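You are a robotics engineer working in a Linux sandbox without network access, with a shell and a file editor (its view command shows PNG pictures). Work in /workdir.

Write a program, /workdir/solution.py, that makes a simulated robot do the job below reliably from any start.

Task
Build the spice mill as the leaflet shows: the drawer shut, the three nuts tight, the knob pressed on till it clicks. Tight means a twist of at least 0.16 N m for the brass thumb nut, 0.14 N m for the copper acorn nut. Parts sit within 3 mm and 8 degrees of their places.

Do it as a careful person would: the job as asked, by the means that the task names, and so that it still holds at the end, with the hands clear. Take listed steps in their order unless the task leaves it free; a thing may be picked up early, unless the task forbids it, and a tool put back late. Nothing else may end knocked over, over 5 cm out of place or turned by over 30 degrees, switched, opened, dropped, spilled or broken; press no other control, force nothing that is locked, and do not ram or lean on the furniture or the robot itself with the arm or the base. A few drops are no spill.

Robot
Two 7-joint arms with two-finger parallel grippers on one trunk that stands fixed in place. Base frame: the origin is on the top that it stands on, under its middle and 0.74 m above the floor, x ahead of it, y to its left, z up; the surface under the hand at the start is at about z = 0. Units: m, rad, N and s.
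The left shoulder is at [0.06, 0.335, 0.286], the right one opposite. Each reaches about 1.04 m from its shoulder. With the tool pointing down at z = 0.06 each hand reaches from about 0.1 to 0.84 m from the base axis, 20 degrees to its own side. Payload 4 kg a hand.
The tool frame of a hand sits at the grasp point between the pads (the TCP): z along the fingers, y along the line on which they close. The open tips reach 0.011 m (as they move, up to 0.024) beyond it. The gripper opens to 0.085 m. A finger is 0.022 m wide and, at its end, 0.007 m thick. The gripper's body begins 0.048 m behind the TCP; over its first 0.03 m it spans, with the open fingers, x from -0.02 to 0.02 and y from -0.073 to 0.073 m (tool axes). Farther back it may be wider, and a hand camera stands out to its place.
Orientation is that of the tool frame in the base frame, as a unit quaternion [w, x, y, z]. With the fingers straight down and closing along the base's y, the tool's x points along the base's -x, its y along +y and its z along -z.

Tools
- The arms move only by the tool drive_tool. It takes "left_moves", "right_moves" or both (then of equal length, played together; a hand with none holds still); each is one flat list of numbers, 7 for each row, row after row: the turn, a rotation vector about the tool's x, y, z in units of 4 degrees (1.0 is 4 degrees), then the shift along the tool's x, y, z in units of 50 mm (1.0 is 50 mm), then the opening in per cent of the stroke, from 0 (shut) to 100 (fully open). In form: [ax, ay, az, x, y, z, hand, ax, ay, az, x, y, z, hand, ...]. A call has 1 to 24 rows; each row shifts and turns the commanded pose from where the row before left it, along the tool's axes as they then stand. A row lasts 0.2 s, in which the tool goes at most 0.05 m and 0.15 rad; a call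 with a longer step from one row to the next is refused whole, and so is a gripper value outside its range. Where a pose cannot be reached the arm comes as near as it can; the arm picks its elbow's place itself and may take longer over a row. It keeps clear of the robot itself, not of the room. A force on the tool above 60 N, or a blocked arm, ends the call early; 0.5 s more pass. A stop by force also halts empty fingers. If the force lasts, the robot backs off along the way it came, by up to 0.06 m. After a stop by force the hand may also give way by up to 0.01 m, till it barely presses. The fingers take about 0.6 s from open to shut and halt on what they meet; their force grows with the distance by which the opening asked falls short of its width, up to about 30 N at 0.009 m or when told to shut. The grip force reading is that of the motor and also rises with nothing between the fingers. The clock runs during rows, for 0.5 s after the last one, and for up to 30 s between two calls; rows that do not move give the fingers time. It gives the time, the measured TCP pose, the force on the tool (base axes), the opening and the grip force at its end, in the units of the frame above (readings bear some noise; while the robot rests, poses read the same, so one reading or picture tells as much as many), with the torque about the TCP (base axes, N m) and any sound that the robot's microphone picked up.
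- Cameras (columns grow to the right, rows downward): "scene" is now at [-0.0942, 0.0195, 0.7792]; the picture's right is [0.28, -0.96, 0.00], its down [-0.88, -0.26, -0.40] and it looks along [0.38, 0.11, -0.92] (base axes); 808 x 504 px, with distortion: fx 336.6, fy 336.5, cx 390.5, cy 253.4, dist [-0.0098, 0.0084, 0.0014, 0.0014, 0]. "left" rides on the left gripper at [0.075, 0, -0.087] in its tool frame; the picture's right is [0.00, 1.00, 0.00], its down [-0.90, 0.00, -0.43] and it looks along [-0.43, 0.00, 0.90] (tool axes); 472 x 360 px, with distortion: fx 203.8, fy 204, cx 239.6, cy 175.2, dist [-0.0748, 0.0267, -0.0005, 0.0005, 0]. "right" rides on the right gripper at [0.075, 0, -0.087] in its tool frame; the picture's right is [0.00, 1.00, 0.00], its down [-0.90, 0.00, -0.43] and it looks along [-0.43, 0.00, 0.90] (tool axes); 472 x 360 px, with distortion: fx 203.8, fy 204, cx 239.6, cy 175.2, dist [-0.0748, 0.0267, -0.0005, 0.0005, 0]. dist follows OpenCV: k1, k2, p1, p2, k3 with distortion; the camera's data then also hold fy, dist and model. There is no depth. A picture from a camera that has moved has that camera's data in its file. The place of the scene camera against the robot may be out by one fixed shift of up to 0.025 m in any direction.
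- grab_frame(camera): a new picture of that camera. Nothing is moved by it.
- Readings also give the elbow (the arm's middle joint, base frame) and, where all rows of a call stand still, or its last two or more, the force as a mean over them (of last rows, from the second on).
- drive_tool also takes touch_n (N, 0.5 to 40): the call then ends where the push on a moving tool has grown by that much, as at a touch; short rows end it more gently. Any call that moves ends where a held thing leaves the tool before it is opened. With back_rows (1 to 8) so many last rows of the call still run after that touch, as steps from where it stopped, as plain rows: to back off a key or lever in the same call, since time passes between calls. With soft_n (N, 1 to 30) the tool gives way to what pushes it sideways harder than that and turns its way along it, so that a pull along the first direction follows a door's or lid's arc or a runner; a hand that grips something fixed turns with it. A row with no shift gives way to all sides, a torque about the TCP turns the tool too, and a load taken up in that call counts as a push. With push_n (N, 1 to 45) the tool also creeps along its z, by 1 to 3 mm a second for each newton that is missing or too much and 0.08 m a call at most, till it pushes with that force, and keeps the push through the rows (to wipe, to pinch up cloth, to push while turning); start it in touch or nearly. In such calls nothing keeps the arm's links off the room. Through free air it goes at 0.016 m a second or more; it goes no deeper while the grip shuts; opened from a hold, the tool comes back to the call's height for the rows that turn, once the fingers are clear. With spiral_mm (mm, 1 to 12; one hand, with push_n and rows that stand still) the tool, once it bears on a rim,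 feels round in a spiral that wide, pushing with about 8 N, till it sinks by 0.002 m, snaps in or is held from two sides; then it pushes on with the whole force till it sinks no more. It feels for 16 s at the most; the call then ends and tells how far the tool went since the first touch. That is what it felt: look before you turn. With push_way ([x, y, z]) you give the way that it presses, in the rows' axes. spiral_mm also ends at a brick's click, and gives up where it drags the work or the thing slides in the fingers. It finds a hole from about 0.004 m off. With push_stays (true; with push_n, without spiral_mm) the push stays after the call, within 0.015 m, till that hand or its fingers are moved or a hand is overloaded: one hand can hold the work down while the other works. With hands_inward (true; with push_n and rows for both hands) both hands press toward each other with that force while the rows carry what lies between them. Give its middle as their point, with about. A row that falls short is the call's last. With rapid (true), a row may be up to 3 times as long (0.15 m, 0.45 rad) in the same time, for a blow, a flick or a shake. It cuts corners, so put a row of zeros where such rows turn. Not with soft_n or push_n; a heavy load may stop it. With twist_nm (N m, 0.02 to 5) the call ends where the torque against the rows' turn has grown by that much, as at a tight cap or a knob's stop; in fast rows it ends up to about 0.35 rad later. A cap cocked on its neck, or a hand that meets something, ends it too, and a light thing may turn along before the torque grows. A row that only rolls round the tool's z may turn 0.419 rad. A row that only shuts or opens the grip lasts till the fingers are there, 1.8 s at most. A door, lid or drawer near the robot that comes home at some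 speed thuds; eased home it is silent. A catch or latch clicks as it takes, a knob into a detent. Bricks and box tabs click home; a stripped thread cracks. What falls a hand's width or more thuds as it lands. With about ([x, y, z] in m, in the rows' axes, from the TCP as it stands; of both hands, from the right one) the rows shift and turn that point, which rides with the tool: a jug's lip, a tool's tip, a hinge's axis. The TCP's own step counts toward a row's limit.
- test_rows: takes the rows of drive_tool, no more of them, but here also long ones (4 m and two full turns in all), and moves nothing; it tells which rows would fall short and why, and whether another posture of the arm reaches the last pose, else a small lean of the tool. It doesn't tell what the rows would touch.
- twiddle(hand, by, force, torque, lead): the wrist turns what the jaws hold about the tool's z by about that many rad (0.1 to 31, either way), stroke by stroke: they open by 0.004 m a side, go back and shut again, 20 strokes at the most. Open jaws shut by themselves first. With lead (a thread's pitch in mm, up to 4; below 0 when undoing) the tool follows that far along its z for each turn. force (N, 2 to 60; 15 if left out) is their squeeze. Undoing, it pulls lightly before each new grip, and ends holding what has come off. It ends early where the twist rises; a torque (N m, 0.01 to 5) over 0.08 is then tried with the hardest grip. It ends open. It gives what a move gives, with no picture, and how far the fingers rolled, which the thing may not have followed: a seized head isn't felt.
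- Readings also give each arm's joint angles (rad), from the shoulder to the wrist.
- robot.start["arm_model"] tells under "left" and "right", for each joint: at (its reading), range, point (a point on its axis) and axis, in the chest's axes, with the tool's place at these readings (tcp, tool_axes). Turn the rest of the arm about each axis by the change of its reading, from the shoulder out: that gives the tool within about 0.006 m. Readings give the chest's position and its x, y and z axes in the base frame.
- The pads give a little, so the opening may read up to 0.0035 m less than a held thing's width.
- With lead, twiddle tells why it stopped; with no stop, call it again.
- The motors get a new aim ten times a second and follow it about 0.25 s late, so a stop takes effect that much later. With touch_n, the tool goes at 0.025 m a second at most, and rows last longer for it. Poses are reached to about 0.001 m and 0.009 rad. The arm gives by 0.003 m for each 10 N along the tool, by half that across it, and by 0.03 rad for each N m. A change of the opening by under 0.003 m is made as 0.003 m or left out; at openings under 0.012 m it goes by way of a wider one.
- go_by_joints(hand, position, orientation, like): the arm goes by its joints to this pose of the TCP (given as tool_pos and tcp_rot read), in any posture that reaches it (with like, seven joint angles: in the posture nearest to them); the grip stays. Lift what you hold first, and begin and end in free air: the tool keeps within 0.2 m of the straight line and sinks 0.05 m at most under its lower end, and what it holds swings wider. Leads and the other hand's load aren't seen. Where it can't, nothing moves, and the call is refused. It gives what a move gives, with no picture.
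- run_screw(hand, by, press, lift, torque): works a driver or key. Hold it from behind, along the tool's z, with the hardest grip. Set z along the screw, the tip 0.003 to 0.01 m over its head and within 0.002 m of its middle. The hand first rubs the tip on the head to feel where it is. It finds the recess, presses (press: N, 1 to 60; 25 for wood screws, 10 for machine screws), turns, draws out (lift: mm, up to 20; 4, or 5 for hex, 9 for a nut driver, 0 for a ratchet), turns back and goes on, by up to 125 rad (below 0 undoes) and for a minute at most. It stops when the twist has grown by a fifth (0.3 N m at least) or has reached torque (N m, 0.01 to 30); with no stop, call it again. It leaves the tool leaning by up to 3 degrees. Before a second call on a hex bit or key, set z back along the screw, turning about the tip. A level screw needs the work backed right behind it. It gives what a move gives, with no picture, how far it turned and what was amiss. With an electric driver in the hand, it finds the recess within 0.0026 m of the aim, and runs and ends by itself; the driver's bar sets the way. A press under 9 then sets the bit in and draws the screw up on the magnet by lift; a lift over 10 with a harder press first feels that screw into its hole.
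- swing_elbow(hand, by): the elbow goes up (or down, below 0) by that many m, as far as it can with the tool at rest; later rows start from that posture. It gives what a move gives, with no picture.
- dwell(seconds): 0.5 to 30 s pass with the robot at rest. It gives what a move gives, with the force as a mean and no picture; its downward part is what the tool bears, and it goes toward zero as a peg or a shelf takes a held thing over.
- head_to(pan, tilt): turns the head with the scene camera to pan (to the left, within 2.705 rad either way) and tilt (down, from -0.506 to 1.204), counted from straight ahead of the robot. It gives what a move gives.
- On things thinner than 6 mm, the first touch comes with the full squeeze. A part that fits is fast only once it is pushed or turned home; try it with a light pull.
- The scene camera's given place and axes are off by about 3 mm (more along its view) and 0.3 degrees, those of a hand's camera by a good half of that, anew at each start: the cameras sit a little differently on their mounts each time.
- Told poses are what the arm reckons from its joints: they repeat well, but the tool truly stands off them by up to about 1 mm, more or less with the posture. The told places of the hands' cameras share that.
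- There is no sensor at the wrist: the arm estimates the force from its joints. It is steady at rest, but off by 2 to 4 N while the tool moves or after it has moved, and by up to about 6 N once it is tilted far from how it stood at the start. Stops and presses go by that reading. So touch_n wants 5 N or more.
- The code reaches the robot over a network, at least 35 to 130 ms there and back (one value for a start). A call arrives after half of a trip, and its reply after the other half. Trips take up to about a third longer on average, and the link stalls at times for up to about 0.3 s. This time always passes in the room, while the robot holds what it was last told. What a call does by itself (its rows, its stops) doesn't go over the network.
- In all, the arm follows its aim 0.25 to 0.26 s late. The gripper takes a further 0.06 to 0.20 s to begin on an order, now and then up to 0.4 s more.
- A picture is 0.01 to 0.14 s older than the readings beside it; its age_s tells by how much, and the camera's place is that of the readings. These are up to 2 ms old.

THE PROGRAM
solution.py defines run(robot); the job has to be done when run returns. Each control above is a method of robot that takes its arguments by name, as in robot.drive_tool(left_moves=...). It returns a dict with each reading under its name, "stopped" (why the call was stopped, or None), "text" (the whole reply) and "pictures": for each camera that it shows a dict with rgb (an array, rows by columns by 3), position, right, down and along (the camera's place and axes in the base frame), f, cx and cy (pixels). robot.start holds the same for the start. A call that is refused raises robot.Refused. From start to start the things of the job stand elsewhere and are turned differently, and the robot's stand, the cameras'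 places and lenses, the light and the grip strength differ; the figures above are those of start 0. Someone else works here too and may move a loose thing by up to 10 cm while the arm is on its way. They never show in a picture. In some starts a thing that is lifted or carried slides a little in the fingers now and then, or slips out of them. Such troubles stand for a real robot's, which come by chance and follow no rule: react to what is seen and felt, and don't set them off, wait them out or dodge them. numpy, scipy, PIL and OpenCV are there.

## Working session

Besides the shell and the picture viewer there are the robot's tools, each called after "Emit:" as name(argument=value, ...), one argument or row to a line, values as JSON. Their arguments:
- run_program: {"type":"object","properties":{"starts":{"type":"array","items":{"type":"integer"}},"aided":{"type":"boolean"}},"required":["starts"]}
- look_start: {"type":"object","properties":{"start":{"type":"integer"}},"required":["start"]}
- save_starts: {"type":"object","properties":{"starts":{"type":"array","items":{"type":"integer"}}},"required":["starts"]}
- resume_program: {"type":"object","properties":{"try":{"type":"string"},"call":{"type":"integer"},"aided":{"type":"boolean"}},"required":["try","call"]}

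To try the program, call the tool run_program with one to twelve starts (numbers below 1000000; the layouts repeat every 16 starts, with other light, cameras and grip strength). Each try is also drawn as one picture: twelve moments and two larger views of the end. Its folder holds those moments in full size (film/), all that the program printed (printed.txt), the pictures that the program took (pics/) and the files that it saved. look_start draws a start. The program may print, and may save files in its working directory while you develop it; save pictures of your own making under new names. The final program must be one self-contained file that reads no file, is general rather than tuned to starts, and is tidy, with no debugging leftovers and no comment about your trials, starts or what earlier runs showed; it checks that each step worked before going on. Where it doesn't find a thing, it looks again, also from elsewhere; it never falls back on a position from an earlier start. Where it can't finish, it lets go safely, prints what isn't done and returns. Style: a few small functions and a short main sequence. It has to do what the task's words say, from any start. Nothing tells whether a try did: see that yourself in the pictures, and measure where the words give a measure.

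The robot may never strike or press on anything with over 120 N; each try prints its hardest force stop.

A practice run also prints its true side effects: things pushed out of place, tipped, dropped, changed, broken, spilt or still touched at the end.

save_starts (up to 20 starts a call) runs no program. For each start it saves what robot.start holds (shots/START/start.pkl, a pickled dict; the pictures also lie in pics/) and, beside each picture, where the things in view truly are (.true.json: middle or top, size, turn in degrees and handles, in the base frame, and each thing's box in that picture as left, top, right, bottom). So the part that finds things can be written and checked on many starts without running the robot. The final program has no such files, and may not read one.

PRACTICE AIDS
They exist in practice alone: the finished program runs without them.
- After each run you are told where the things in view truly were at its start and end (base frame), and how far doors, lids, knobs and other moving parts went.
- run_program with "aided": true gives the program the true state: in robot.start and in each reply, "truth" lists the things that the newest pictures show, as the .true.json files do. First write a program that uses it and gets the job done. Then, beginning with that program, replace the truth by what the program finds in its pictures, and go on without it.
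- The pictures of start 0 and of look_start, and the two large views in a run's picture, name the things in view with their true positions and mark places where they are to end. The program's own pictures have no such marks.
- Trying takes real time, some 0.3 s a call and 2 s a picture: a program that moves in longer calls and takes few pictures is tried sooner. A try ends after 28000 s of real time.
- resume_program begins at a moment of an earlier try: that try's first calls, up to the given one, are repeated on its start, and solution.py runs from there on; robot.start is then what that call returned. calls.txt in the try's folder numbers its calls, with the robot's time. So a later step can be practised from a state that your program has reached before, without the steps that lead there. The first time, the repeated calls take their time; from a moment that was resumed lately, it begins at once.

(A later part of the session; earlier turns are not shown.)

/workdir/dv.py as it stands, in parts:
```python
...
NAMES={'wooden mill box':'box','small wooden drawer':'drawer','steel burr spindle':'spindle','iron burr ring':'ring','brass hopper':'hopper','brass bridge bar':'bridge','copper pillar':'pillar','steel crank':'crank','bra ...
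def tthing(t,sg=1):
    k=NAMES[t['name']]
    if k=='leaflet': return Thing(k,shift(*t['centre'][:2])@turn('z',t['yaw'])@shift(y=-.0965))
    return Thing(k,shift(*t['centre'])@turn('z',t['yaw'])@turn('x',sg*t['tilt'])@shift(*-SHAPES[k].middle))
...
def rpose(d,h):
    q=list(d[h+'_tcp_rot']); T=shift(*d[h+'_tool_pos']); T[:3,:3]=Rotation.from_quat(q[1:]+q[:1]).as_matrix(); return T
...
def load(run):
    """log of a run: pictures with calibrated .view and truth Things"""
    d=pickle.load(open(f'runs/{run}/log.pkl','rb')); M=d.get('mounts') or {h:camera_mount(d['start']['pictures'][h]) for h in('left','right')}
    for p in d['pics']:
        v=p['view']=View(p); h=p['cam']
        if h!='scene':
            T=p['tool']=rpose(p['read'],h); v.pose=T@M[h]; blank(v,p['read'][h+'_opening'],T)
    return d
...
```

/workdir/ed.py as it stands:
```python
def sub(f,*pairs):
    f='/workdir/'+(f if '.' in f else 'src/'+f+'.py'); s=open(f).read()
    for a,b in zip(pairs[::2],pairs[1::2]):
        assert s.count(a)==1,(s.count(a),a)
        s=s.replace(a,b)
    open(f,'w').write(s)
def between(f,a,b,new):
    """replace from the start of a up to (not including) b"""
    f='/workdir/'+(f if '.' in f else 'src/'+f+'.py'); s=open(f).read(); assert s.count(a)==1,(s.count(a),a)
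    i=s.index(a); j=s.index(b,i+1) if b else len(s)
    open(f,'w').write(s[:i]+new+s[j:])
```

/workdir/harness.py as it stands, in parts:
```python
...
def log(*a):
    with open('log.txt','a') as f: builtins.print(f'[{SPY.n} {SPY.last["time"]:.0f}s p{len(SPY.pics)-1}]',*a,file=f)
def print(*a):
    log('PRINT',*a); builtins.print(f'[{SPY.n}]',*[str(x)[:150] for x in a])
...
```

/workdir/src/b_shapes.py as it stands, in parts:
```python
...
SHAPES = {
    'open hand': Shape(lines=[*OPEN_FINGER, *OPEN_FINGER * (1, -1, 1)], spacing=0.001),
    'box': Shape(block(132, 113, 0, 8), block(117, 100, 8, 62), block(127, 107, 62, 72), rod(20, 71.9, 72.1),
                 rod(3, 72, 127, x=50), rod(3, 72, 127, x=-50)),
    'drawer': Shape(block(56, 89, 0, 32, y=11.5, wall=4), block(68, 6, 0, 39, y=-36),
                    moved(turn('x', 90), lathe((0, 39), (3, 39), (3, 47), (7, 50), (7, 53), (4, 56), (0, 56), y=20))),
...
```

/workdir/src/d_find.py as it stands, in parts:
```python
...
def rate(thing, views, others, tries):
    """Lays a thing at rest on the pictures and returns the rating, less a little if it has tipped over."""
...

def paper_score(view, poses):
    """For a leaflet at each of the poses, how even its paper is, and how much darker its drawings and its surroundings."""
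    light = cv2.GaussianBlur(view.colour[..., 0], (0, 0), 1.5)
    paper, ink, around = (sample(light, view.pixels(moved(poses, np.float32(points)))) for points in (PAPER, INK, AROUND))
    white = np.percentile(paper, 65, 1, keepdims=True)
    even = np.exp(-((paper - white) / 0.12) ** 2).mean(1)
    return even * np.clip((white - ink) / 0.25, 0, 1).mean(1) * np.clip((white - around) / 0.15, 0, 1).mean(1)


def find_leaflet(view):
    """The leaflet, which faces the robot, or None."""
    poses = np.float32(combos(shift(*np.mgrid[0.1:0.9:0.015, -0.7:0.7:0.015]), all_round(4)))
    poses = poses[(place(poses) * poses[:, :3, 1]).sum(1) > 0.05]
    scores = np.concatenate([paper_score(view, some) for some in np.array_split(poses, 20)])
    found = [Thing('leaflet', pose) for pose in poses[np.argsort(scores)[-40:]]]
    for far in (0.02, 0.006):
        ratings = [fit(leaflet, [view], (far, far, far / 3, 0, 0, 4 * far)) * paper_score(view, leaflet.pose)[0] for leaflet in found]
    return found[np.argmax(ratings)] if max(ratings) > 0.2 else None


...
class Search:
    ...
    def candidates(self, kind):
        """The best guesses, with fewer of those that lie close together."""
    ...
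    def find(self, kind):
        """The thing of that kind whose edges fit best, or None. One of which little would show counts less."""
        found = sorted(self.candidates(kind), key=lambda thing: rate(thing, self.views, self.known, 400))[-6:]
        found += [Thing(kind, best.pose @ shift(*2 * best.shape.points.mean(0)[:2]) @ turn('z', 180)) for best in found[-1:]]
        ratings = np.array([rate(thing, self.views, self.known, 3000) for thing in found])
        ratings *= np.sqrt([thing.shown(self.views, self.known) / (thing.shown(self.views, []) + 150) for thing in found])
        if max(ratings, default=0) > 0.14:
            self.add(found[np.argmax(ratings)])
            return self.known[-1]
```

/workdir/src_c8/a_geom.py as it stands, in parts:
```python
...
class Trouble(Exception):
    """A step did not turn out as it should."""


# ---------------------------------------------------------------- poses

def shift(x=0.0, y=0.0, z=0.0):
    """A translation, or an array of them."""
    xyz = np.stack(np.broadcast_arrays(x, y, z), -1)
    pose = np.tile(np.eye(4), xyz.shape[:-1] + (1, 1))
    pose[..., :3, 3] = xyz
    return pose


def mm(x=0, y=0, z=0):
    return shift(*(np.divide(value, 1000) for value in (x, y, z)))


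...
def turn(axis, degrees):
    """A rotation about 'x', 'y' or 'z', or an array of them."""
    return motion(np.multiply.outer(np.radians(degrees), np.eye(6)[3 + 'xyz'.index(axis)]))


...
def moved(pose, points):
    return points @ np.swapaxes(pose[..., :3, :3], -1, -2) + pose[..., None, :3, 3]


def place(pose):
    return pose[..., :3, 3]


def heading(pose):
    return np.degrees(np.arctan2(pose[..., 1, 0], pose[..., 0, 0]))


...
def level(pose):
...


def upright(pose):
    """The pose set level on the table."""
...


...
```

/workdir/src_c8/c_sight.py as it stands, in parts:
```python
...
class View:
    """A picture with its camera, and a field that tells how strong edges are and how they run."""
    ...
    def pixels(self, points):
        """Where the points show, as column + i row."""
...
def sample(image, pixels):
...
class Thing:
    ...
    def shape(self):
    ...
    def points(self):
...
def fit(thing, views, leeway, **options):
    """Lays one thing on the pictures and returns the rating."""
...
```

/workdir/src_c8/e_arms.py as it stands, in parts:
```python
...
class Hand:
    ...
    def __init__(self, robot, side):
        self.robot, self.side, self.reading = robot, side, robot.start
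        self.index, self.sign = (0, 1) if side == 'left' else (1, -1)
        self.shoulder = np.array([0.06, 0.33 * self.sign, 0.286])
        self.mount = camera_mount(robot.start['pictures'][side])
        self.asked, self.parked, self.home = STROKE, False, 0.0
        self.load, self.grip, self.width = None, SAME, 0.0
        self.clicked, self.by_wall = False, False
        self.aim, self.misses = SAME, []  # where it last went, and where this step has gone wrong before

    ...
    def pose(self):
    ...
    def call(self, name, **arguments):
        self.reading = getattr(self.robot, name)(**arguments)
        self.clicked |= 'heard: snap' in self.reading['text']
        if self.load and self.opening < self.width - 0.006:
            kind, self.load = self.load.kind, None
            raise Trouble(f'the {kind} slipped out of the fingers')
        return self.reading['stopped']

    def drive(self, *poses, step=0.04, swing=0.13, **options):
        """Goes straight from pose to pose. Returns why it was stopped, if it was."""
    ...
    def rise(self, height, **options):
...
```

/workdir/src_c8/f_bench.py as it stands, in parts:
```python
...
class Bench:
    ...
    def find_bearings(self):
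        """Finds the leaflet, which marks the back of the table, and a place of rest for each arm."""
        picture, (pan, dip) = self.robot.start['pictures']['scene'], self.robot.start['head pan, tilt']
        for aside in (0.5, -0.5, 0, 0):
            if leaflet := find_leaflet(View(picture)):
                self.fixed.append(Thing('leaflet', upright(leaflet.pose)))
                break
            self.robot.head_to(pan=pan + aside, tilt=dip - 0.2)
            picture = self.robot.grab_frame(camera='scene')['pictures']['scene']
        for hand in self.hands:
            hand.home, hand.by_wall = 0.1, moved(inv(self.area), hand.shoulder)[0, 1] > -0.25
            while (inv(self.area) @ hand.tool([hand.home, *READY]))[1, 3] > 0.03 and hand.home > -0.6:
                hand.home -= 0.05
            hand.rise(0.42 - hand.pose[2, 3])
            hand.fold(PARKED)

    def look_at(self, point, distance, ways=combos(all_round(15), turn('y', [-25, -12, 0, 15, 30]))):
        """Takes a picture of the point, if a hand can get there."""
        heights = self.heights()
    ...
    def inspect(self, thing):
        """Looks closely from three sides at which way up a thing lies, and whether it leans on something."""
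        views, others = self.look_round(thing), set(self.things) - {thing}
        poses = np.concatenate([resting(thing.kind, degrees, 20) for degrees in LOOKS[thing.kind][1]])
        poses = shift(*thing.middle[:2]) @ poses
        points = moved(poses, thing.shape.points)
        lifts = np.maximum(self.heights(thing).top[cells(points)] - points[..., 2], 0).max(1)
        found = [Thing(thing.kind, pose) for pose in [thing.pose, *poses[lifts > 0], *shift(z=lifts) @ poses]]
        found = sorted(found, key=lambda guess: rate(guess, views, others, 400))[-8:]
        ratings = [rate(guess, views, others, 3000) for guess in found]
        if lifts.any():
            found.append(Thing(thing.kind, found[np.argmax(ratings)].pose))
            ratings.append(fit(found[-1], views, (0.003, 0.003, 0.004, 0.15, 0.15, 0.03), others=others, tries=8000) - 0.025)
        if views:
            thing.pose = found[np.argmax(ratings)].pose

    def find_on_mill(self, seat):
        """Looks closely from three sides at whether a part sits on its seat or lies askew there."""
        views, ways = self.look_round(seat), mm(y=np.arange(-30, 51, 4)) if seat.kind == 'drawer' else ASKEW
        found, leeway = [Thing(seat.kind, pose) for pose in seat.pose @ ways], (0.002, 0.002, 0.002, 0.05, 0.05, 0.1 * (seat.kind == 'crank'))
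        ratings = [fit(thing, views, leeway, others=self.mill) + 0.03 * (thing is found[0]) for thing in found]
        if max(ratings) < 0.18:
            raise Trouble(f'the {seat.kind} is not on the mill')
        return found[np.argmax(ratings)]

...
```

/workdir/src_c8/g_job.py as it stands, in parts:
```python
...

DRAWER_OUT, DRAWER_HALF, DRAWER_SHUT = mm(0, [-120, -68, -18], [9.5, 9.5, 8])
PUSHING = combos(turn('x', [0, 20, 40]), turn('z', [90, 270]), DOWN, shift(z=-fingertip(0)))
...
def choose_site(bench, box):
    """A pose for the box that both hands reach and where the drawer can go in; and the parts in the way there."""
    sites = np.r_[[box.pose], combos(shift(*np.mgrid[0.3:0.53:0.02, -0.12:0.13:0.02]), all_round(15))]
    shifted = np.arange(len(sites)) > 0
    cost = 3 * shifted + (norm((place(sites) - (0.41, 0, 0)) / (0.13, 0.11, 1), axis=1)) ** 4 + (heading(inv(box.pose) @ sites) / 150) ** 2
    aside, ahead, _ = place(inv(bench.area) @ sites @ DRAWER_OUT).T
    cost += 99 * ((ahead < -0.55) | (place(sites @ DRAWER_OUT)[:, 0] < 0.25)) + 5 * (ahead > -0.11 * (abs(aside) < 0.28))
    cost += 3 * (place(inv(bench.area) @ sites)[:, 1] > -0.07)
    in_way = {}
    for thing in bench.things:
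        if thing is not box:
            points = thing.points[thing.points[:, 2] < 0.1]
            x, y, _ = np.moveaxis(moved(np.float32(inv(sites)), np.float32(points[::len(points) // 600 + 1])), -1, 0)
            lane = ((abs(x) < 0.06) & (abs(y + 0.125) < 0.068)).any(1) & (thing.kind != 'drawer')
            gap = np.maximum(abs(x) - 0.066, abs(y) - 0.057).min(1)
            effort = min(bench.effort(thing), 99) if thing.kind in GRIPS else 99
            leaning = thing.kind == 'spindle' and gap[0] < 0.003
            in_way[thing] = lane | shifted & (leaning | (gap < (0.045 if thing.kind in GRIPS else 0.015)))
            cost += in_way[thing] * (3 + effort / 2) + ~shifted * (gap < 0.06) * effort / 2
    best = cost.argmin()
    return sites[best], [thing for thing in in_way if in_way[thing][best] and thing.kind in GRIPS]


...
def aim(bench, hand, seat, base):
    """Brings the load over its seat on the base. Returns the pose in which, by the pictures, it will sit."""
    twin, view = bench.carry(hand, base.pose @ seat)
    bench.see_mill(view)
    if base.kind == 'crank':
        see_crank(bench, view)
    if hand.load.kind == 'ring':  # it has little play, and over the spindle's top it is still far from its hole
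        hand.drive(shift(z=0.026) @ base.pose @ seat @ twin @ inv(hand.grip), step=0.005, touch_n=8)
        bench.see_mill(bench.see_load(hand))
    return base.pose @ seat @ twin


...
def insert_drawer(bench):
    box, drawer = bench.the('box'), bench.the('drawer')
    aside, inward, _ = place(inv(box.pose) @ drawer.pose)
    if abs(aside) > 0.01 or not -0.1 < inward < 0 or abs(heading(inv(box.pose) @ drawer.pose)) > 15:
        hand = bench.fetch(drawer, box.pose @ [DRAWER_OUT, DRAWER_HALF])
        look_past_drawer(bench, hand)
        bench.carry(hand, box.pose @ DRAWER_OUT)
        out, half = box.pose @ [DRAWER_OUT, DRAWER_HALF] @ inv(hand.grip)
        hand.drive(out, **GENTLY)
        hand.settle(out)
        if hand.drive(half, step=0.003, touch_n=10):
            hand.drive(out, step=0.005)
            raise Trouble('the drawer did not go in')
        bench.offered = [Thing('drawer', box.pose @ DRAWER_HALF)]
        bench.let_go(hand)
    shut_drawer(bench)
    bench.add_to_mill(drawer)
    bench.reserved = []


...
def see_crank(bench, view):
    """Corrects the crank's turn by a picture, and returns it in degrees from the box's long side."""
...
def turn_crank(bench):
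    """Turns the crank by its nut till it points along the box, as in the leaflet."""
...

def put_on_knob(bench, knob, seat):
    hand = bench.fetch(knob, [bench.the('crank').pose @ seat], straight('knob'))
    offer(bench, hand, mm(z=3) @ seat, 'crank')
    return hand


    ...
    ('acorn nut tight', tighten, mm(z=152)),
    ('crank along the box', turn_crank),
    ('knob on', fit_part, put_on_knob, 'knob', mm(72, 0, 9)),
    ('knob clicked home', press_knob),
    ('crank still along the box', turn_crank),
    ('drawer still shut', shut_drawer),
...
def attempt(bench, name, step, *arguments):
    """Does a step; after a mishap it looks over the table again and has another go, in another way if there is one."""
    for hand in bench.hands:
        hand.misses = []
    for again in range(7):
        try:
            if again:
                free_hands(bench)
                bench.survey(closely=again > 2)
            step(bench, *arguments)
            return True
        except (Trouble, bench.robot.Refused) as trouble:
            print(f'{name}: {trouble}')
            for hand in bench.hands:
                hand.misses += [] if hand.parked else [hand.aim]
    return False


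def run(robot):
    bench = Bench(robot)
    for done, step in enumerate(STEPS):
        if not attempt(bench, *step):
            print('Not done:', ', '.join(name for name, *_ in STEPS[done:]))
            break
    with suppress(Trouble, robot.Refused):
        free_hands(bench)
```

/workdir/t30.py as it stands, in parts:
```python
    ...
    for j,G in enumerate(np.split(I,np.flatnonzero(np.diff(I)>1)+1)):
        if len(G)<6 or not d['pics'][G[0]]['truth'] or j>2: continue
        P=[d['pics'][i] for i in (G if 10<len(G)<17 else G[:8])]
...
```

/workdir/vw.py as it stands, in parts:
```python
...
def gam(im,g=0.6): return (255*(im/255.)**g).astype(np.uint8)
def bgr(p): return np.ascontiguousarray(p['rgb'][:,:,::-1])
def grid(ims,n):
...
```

View /workdir/v/sp.png

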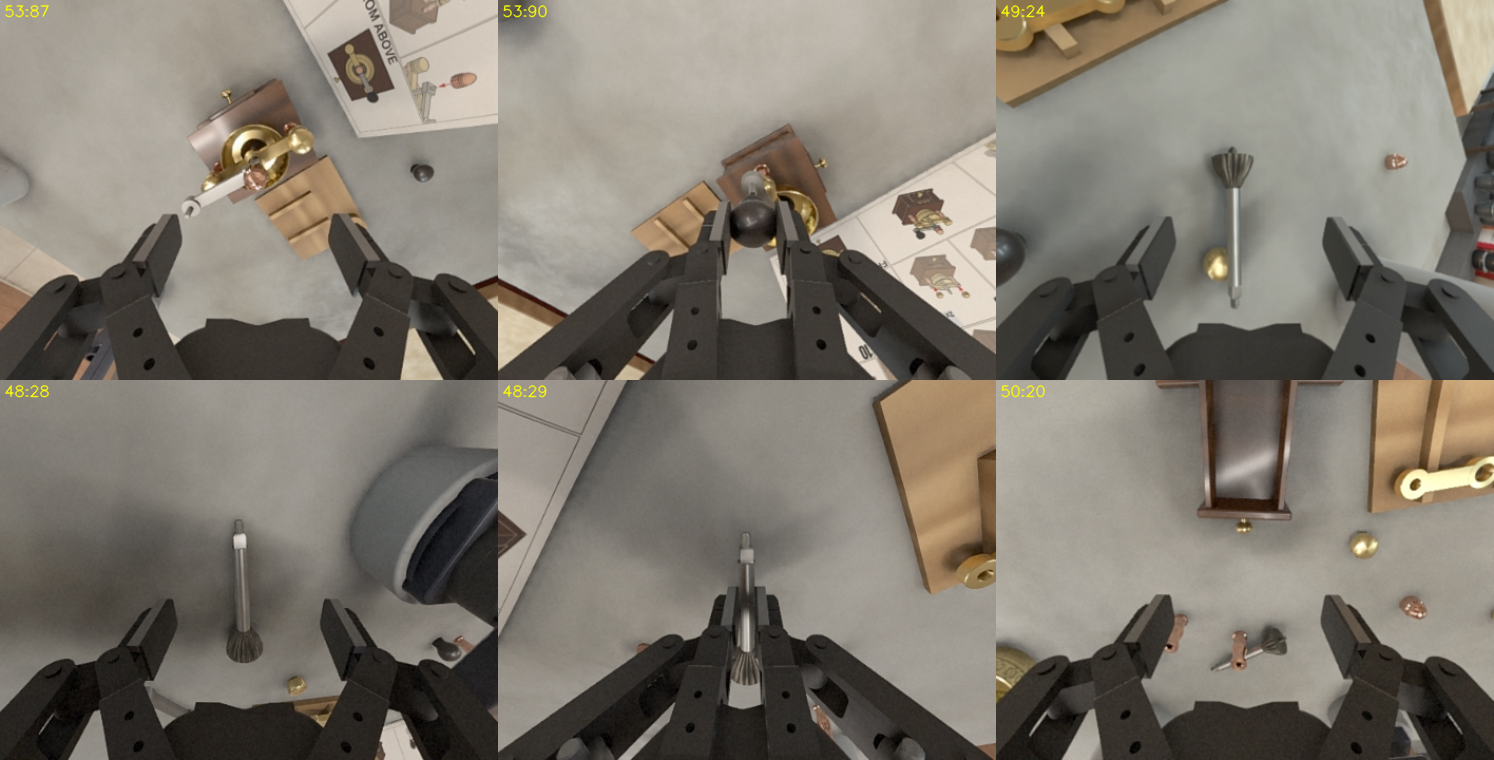

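```bash
cd /workdir && grep -E "^\[(122|12[3-9]|13[0-8]) " runs/034_start50/log.txt | cut -c1-170; sed -n '122,138p' runs/034_start50/calls.txt | tr '\n' ';'; cat > t43.py <<'E'
from dv import *
L=load(sys.argv[1]); P=L['pics']
for i in map(int,sys.argv[2:]):
    p=P[i]; T={NAMES[t['name']]:tthing(t) for t in p['truth'] if t['name'] in NAMES}
    B={k:q for k,q,_ in p['things']}
    print(i,p['why'][-2:],'box',place(T['box'].pose),'believed',place(B['box']),'drawer in box',(1000*place(inv(T['box'].pose)@T['drawer'].pose)).round(1) if 'drawer' in T else '', 'leaflet',place(T['leaflet'].pose) if 'leaflet' in T else '')
E
python t43.py 034_start50 15 18 19 20 22 29 53 54 72 79 80 81; grep -h -A1 "see_drawer" runs/03[234]*/log.txt | grep see_drawer | awk '$5>20{printf "%s ",$5}'
```

```text
[122 238s p19]    see_load drawer 0.38 moved [ 0.2 -0.   6.6] 0.4 err [ 1.5 -0.2 -1.6] yaw 0.2 tilt 0.8/1
[122 238s p19]    <genexpr> drawer 0.34 moved [-0.3  0.1 -0.5] 0.7 err [ 1.1 -0.1 -0.7] yaw 0.2 tilt 1.1/1
[122 238s p19]    <genexpr> drawer 0.36 moved [-0.2  0.   0.1] 0.2 err [ 1.3 -0.2 -1.4] yaw 0.2 tilt 1.0/1
[136 268s p19]    joints swing_elbow left [1.244, 0.426, 0.611, 2.201, -0.414, 0.628, -0.073]
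[138 268s p20]   see_mill 0.41 WIDE 0.05 err [ 0.6 -0.  -1.8] yaw 0.0
[138 268s p20] PRINT drawer in and shut: the drawer is not in the box
122 237.8 s grab_frame;123 243.4 s drive_tool;124 244.4 s drive_tool;125 245.2 s drive_tool;126 245.9 s drive_tool;127 246.7 s drive_tool;128 247.6 s drive_tool;129 251.8 s drive_tool;130 252.9 s drive_tool;131 254.9 s drive_tool;132 255.9 s drive_tool;133 256.7 s drive_tool;134 262.1 s drive_tool;135 266.4 s drive_tool;136 267.6 s swing_elbow;137 268.4 s drive_tool;138 268.5 s grab_frame;15 ['g', 'put_down'] box [0.439  0.061  0.0005] believed [0.44 0.06 0.  ] drawer in box [-295.4 -134.     0. ] leaflet [0.5309 0.1094 0.    ]
18 ['insert_drawer', 'look_past_drawer'] box [0.439  0.061  0.0005] believed [0.4401 0.0601 0.    ] drawer in box [-70.5 124.  257. ] leaflet [0.5309 0.1094 0.    ]
19 ['carry', 'see_load'] box [0.439  0.061  0.0005] believed [ 0.4393  0.0613 -0.0002] drawer in box [  -0.6 -121.    87. ] leaflet [0.5309 0.1094 0.    ]
20 ['shut_drawer', 'hover'] box [0.471  0.053  0.0005] believed [ 0.4393  0.0613 -0.0002] drawer in box [  -2.6 -103.1    3.1] leaflet [0.5419 0.1084 0.    ]
22 ['survey', 'look_at'] box [0.471  0.053  0.0005] believed [ 0.4716  0.053  -0.0013] drawer in box [  -2.6 -103.1    3.1] leaflet [0.5419 0.1084 0.    ]
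29 ['look_round', 'look_at'] box [0.471  0.053  0.0005] believed [ 0.4712  0.0525 -0.0002] drawer in box [  -2.6 -103.1    3.1] leaflet [0.5419 0.1084 0.    ]
53 ['insert_drawer', 'look_past_drawer'] box [0.479  0.048  0.0005] believed [ 0.4711  0.0527 -0.0001] drawer in box [  -8.8 -106.6   87. ] leaflet [0.5467 0.1067 0.    ]
54 ['carry', 'see_load'] box [0.479  0.048  0.0005] believed [ 0.463   0.0494 -0.0004] drawer in box [  -3.8 -116.9   87. ] leaflet [0.5467 0.1067 0.    ]
72 ['look_round', 'look_at'] box [0.497  0.043  0.0005] believed [ 0.4973  0.0417 -0.0001] drawer in box [-178.8 -106.5    0. ] leaflet [0.5659 0.1054 0.    ]
79 ['carry', 'see_load'] box [0.497  0.043  0.0005] believed [0.4973 0.0438 0.0004] drawer in box [   0.9 -119.4   88. ] leaflet [0.5659 0.1054 0.    ]
80 ['shut_drawer', 'hover'] box [0.496  0.044  0.0005] believed [0.4973 0.0438 0.0004] drawer in box [  0.2 -66.7   7.1] leaflet [0.5659 0.1054 0.    ]
81 ['shut_drawer', 'hover'] box [0.496  0.044  0.0005] believed [ 0.4959  0.0442 -0.0003] drawer in box [  0.6 -17.3   8. ] leaflet [0.5659 0.1054 0.    ]
51.5 48.4 48.0 72.0 48.3 69.0 54.7 46.6 55.0 50.6 49.0 52.3 64.5 69.0 52.7 47.8 52.9 49.7 72.6 51.5 53.6 50.4 50.1 53.2 49.8 47.9 62.4 51.1 48.7 57.5 56.8 67.4 48.7 54.1 
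```

```bash
cd /workdir && cat > t44.py <<'E'
from dv import *
ims=[]
for r in ('034_start50','034_start53','034_start57','034_start58','034_start49','034_start62'):
    L=load(r)
    for p in L['pics']:
        if 'find_front' in p['why']:
            B=[tthing(t) for t in p['truth'] if 'box' in t['name']][0]; v=p['view']
            if (inv(B.pose)@v.pose)[1,3]>0: continue
            fit(B,[v],(0.002,0.002,0.001,0,0,0.02))
            u,w=np.meshgrid(np.arange(-45,45,.2),np.arange(55,-5,-.2)); pts=moved(B.pose,np.dstack([u,0*u-50,w]).reshape(-1,3)/1000)
            im=gam(sample(bgr(p),v.pixels(pts).reshape(u.shape)),0.5).copy()
            for x in(-30,-28,28,30): cv2.line(im,((x+45)*5,140),((x+45)*5,160),(0,255,0))
            for z in(8,40,42,44): cv2.line(im,(215,(55-z)*5),(235,(55-z)*5),(0,255,0))
            ims.append(im)
cv2.imwrite('v/a.png',grid(ims,3))
E
python t44.py; cat > t45.py <<'E'
from dv import *
for r in sorted(glob.glob('runs/03[234]_*/log.pkl')):
    P=pickle.load(open(r,'rb'))['pics']
    for i,p in enumerate(P):
        if p['why'][-2:]==['shut_drawer','hover'] and P[i-1]['why'][-1]=='see_load':
            T=[{NAMES[t['name']]:tthing(t) for t in q['truth'] if t['name'] in NAMES} for q in (P[i-2],P[i-1],p)]
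            d=[t for t in P[i-1]['truth'] if 'drawer' in t['name']][0]
            print(r[5:-8],'box moved',(1000*place(inv(T[0]['box'].pose)@T[2]['box'].pose)).round(0),'drawer',(1000*place(inv(T[2]['box'].pose)@T[2]['drawer'].pose)).round(1),round(heading(inv(T[2]['box'].pose)@T[2]['drawer'].pose)),'tilt',d['tilt'],'cam y',(inv(T[0]['box'].pose)@rpose(P[i-1]['read'],P[i-1]['cam']))[1,0].round(1))
E
python t45.py
```

```text
033_start27 box moved [-0. 14.  0.] drawer [ -0.3 -82.2   5.1] -1 tilt 0 cam y -1.0
033_start31 box moved [-4. 20. -0.] drawer [ -1.7 -86.5   5.1] -4 tilt 0 cam y -1.0
033_start34 box moved [0. 0. 0.] drawer [ -0.  -67.7   7.1] 0 tilt 1 cam y -1.0
033_start36 box moved [0. 0. 0.] drawer [ -0.7 -66.9   7.1] -1 tilt 0 cam y -1.0
033_start40 box moved [0. 1. 0.] drawer [ -0.9 -68.2   6.1] -1 tilt 0 cam y 1.0
033_start42 box moved [-0.  0.  0.] drawer [ -0.8 -64.5   7.1] 0 tilt 1 cam y 1.0
033_start43 box moved [ 1. 45. -0.] drawer [   1.7 -113.4    0. ] 1 tilt 6 cam y -1.0
033_start43 box moved [1. 1. 0.] drawer [ -1.2 -66.5   7.1] 0 tilt 0 cam y 1.0
033_start46 box moved [0. 0. 0.] drawer [  0.5 -69.6   6.1] 0 tilt 0 cam y 1.0
033_start47 box moved [-0.  0.  0.] drawer [  0.5 -69.9   6.1] 0 tilt 0 cam y -1.0
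033_start56 box moved [0. 0. 0.] drawer [ -0.2 -68.6   6.1] 0 tilt 0 cam y -1.0
034_start48 box moved [0. 0. 0.] drawer [  0.2 -68.6   6.1] 0 tilt 1 cam y 1.0
034_start49 box moved [0. 2. 0.] drawer [ -0.5 -69.1   6.1] -1 tilt 0 cam y -1.0
034_start50 box moved [-1. 33.  0.] drawer [  -2.6 -103.1    3.1] -3 tilt 1 cam y -1.0
034_start50 box moved [-1. -1.  0.] drawer [  0.2 -66.7   7.1] 1 tilt 0 cam y -1.0
034_start52 box moved [1. 5. 0.] drawer [ -0.2 -71.9   6.1] 1 tilt 0 cam y -1.0
034_start53 box moved [-0.  1.  0.] drawer [ -0.3 -66.7   7.1] 0 tilt 3 cam y 1.0
034_start54 box moved [0. 0. 0.] drawer [  0.3 -66.7   7.1] 0 tilt 0 cam y -1.0
034_start55 box moved [-0.  1. -0.] drawer [  0.4 -68.9   6.1] 1 tilt 0 cam y -1.0
034_start57 box moved [0. 7. 0.] drawer [ -0.1 -74.5   6.1] 0 tilt 0 cam y -1.0
034_start58 box moved [-2. 14.  0.] drawer [ -2.1 -81.7   5.1] -3 tilt 0 cam y -1.0
034_start59 box moved [ 0.  0. -0.] drawer [ -0.2 -66.4   7.1] 0 tilt 4 cam y -1.0
034_start62 box moved [-1.  2.  0.] drawer [ -0.7 -68.9   6.1] -1 tilt 1 cam y -1.0
```

View /workdir/v/a.png

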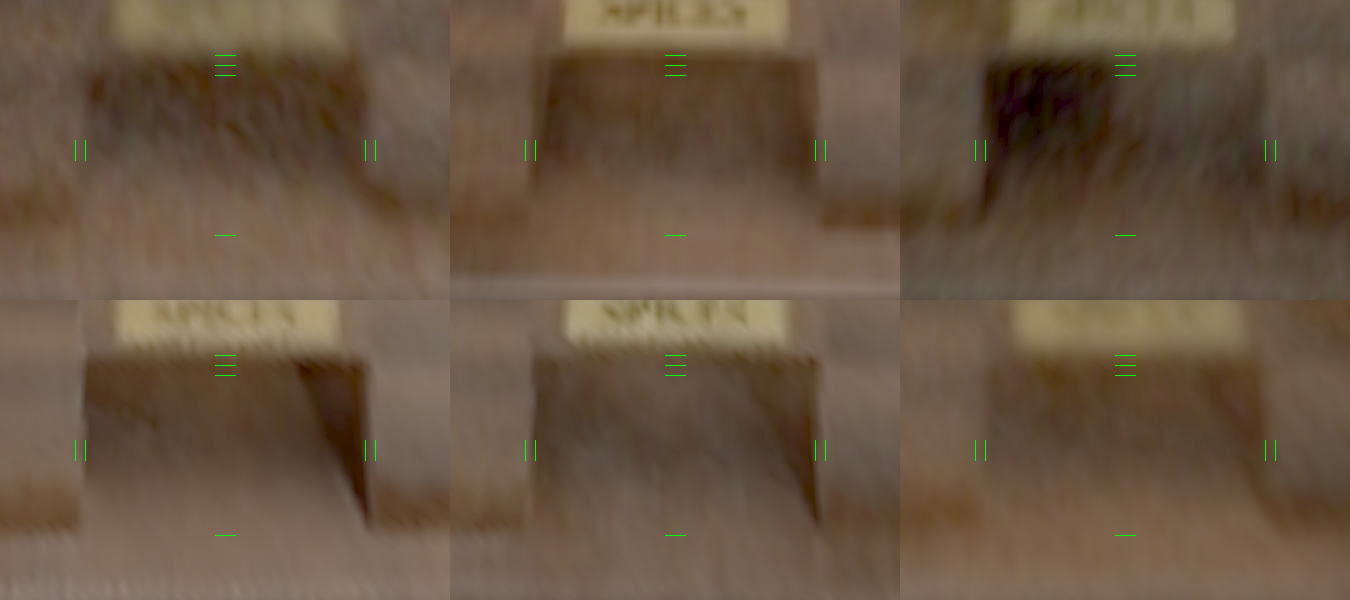

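```bash
cd /workdir && python - <<'E'
from ed import *
sub('a_geom','''    """A step did not turn out as it should."""
''','''    """A step did not turn out as it should."""


class Danger(Exception):
    """The room is not as it seemed, so the work must not go on."""
''')
sub('d_find',"if max(ratings) > 0.2 else None","if max(ratings) > 0.13 else None",
'''def paper_score''','''def best_fits(guesses, views, others):
    """The few guesses that fit best, the very best also end for end; and their ratings."""
    found = sorted(guesses, key=lambda thing: rate(thing, views, others, 400))[-7:]
    found += [Thing(best.kind, best.pose @ shift(*2 * np.median(best.shape.points, 0)[:2]) @ turn('z', 180)) for best in found[-1:]]
    return found, np.array([rate(thing, views, others, 3000) for thing in found])


def paper_score''')
between('d_find',"        found = sorted(self.candidates(kind)","        ratings *= np.sqrt","        found, ratings = best_fits(self.candidates(kind), self.views, self.known)\n")
between('f_bench',"        found = [Thing(thing.kind, pose) for pose in [thing.pose, *poses","        if lifts.any():","""        poses = [thing.pose, *poses[lifts > 0], *shift(z=lifts) @ poses]
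        found, ratings = best_fits([Thing(thing.kind, pose) for pose in poses], views, others)
        best, leaning = (Thing(thing.kind, found[ratings.argmax()].pose) for _ in range(2))
""")
between('f_bench',"        if lifts.any():","    def find_on_mill","""        if lifts.any() and fit(leaning, views, (0.003, 0.003, 0.004, 0.15, 0.15, 0.03), others=others, tries=8000) > ratings.max() + 0.025:
            best = leaning
        if views:
            thing.pose = best.pose

""")
between('f_bench',"        picture, (pan, dip) =","        for hand in self.hands:\n            hand.home,","""        for hand in self.hands:
            hand.rise(0.42 - hand.pose[2, 3])
        pan, dip = self.robot.start['head pan, tilt']
        for aside in (0, 0.5, -0.5, 0):
            if leaflet := find_leaflet(View(self.robot.grab_frame(camera='scene')['pictures']['scene'])):
                self.fixed.append(Thing('leaflet', upright(leaflet.pose)))
                break
            self.robot.head_to(pan=pan + aside, tilt=dip - 0.2)
""")
sub('f_bench',"""                hand.home -= 0.05
            hand.rise(0.42 - hand.pose[2, 3])
""","""                hand.home -= 0.05
""")
sub('e_arms',"self.clicked, self.by_wall = False, False","self.clicked, self.by_wall, self.knocks = False, False, 0",
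"""        if self.load and self.opening < self.width - 0.006:""","""        if any(words in str(self.reading['stopped']) for words in ('passed its limit', 'was blocked')):
            self.knocks += 1
            if self.knocks > 3:
                raise Danger(f'the {self.side} arm keeps running into things')
        if self.load and self.opening < self.width - 0.006:""")
sub('g_job',"DRAWER_OUT, DRAWER_HALF, DRAWER_SHUT = mm(0, [-120, -68, -18], [9.5, 9.5, 8])",
"""DRAWER_OUT, DRAWER_HALF, DRAWER_SHUT = mm(0, [-120, -68, -18], [13, 9.5, 8])
DRAWER_WAY = mm([0, 0, 2, -2, 2, -2, 0], [-109, -109, -107, -105, -103, -101, -99], [13, 7.5, 7.5, 7.5, 8, 8, 9])""",
"""        out, half = box.pose @ [DRAWER_OUT, DRAWER_HALF] @ inv(hand.grip)""","""        out, *way = box.pose @ [DRAWER_OUT, *DRAWER_WAY, DRAWER_HALF] @ inv(hand.grip)  # down on the sill, then in with a wiggle""",
"if hand.drive(half, step=0.003, touch_n=10):","if hand.drive(*way, step=0.002, touch_n=10):",
"    cost += 3 * (place(inv(bench.area) @ sites)[:, 1] > -0.07)","    cost += np.interp(place(inv(bench.area) @ sites)[:, 1], [-0.11, -0.07, -0.069], [0, 1.5, 3])",
"""        see_crank(bench, view)
    if hand.load.kind == 'ring'""","""        fit(base, [view], (0, 0, 0, 0, 0, 0.015), frame=level(base.pose), others=bench.things)
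    if hand.load.kind == 'ring'""",
"""def put_on_knob(bench, knob, seat):
""","""def put_on_knob(bench, knob, seat):
    turn_crank(bench)
""","    ('crank along the box', turn_crank),\n","","('crank still along the box'","('crank along the box'",
"""                hand.misses += [] if hand.parked else [hand.aim]
""","""                hand.misses += [] if hand.parked else [hand.aim]
        except Danger as danger:
            print(f'{name}: {danger}')
            break
""","with suppress(Trouble, robot.Refused):\n        free_hands","with suppress(Trouble, Danger, robot.Refused):\n        free_hands")
E
python - <<'E'
from dv import *
for k in('drawer','crank','bridge','box','board'): print(k,np.median(SHAPES[k].points,0),SHAPES[k].points.mean(0),SHAPES[k].middle)
E
sed -i 's/ or j>2: continue/ or j>4: continue/' t30.py; python t30.py 034; rm surv/034_start63*; ls surv | grep 034 | tr '\n' ' '; echo > nil.py; python t31.py nil.py $(ls surv | grep 034 | sed 's/.pkl//')
```

```text
drawer [0.     0.0015 0.0056] [0.     0.0023 0.0118] [0.     0.     0.0195]
crank [0.0396 0.     0.0054] [0.0383 0.     0.0048] [0.036 0.    0.012]
bridge [-0.      0.      0.0035] [0.     0.     0.0038] [0.    0.    0.004]
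box [0.     0.     0.0389] [0.     0.     0.0371] [0.     0.     0.0635]
board [ 0.0036 -0.0009  0.008 ] [ 0.0012 -0.0002  0.0052] [0.    0.    0.011]
32
034_start48_0.pkl 034_start48_1.pkl 034_start49_0.pkl 034_start49_1.pkl 034_start50_0.pkl 034_start50_1.pkl 034_start50_2.pkl 034_start50_3.pkl 034_start50_4.pkl 034_start52_0.pkl 034_start53_0.pkl 034_start53_1.pkl 034_start54_0.pkl 034_start54_1.pkl 034_start54_2.pkl 034_start54_3.pkl 034_start54_4.pkl 034_start55_0.pkl 034_start55_1.pkl 034_start57_0.pkl 034_start57_1.pkl 034_start58_0.pkl 034_start58_1.pkl 034_start59_0.pkl 034_start59_1.pkl 034_start62_0.pkl 034_start62_1.pkl 27 | surveys, | 2 | bad: | 034_start53_0 ['knob 9'] | 034_start62_0 ['crank none']
```

```bash
cd /workdir && python t21.py 034_start54 5 "acorn nut" "(0.456,-0.074)" | tail -22; python t21.py 034_start62 0 "crank" "(0.239,-0.143)" | tail -12
```

```text
400 [ 0.2397 -0.1415  0.012 ] [ 0.2377 -0.1419  0.0121] 0 104 0.12 1890
400 [ 0.2397 -0.1415  0.012 ] [ 0.2381 -0.1433  0.0121] 0 -75 0.2 1744
400 [ 0.2372 -0.1329  0.012 ] [ 0.238  -0.1412  0.0121] 0 103 0.12 1871
400 [ 0.2485 -0.1595  0.012 ] [ 0.2415 -0.1548  0.012 ] 0 -74 0.08 1948
3000 [ 0.1809 -0.2513  0.0385] [ 0.1807 -0.2513  0.0384] 0 -102 0.12 1958
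3000 [ 0.3507 -0.0576  0.0197] [ 0.3502 -0.0533  0.0197] 0 -103 0.14 1495
3000 [ 0.238  -0.1412  0.0121] [ 0.2381 -0.142   0.0122] 0 104 0.13 1881
3000 [ 0.2377 -0.1419  0.0121] [ 0.238  -0.1421  0.0123] 0 104 0.13 1882
3000 [ 0.3495 -0.0595  0.012 ] [ 0.349  -0.0595  0.0119] 0 -100 0.17 1259
3000 [ 0.2381 -0.1434  0.0118] [ 0.238  -0.1432  0.0121] 0 -75 0.2 1745
3000 [ 0.2381 -0.1433  0.0121] [ 0.238  -0.1432  0.0122] 0 -75 0.21 1747
3000 [ 0.24   -0.1501  0.0121] [ 0.2398 -0.149   0.0122] 0 104 0.11 1933Traceback (most recent call last):
  File "/workdir/t21.py", line 7, in <module>
    d=load(sys.argv[1]); I=survey_views(d,int(sys.argv[2])); V=[d['pics'][i]['view'] for i in I]; T=[Thing(a,b) for a,b,c in d['pics'][I[-1]+1]['things']]
                                                                                                                             ~~~~~~~~~^^^^^^^^^
IndexError: list index out of range
```

```bash
cd /workdir && sed -i "s/I=survey_views(d,int(sys.argv\[2\]));/I=survey_views(d,int(sys.argv[2]))[:23];/" t21.py && cat >> t21.py <<'E'
    c=np.array([*eval(sys.argv[4]),0.018]); ims=[]
    for i,v,im in zip(I,V,S.images):
        q=v.pixels(c)
        if 30<q.real<440 and 30<q.imag<330 and len(ims)<12:
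            M=np.float32([[2,0,125-2*q.real],[0,2,125-2*q.imag]]); ims+=[cv2.warpAffine(x,M,(250,250)) for x in (bgr(d['pics'][i]),np.uint8(255*im[...,[0,2,1]]))]
    cv2.imwrite('v/a.png',grid(ims,6))
E
python t21.py 034_start54 5 "acorn nut" "(0.456,-0.074)" | tail -22
```

```text
400 [ 0.4536 -0.0684  0.0248] [ 0.4557 -0.0711  0.0237] 90 -161 0.07 732
400 [ 0.4576 -0.0677  0.0252] [ 0.4524 -0.07    0.0243] 90 169 0.05 711
400 [ 0.4542 -0.0723  0.0187] [ 0.4535 -0.0703  0.0181] 106 -141 0.1 704
3000 [ 0.4207 -0.1809  0.0165] [ 0.4205 -0.1811  0.0157] 105 -167 0.08 588
3000 [ 0.3933 -0.0378  0.0087] [ 0.3935 -0.0374  0.0074] 105 126 0.1 377
3000 [ 0.4108 -0.1375  0.0152] [ 0.4111 -0.1375  0.0148] 90 -142 0.09 425
3000 [ 0.5392 -0.1594  0.0127] [ 0.5391 -0.1592  0.012 ] 106 42 0.09 432
3000 [ 0.4557 -0.0711  0.0237] [ 0.4548 -0.0708  0.0229] 90 -160 0.08 730
3000 [ 0.4535 -0.0703  0.0181] [ 0.4533 -0.07    0.0178] 106 -141 0.11 695
3000 [ 0.4224 -0.1855  0.0094] [ 0.423  -0.1851  0.0089] 105 99 0.11 507
3000 [ 0.4224 -0.1855  0.0094] [ 0.423  -0.1851  0.0089] 105 99 0.11 507
```

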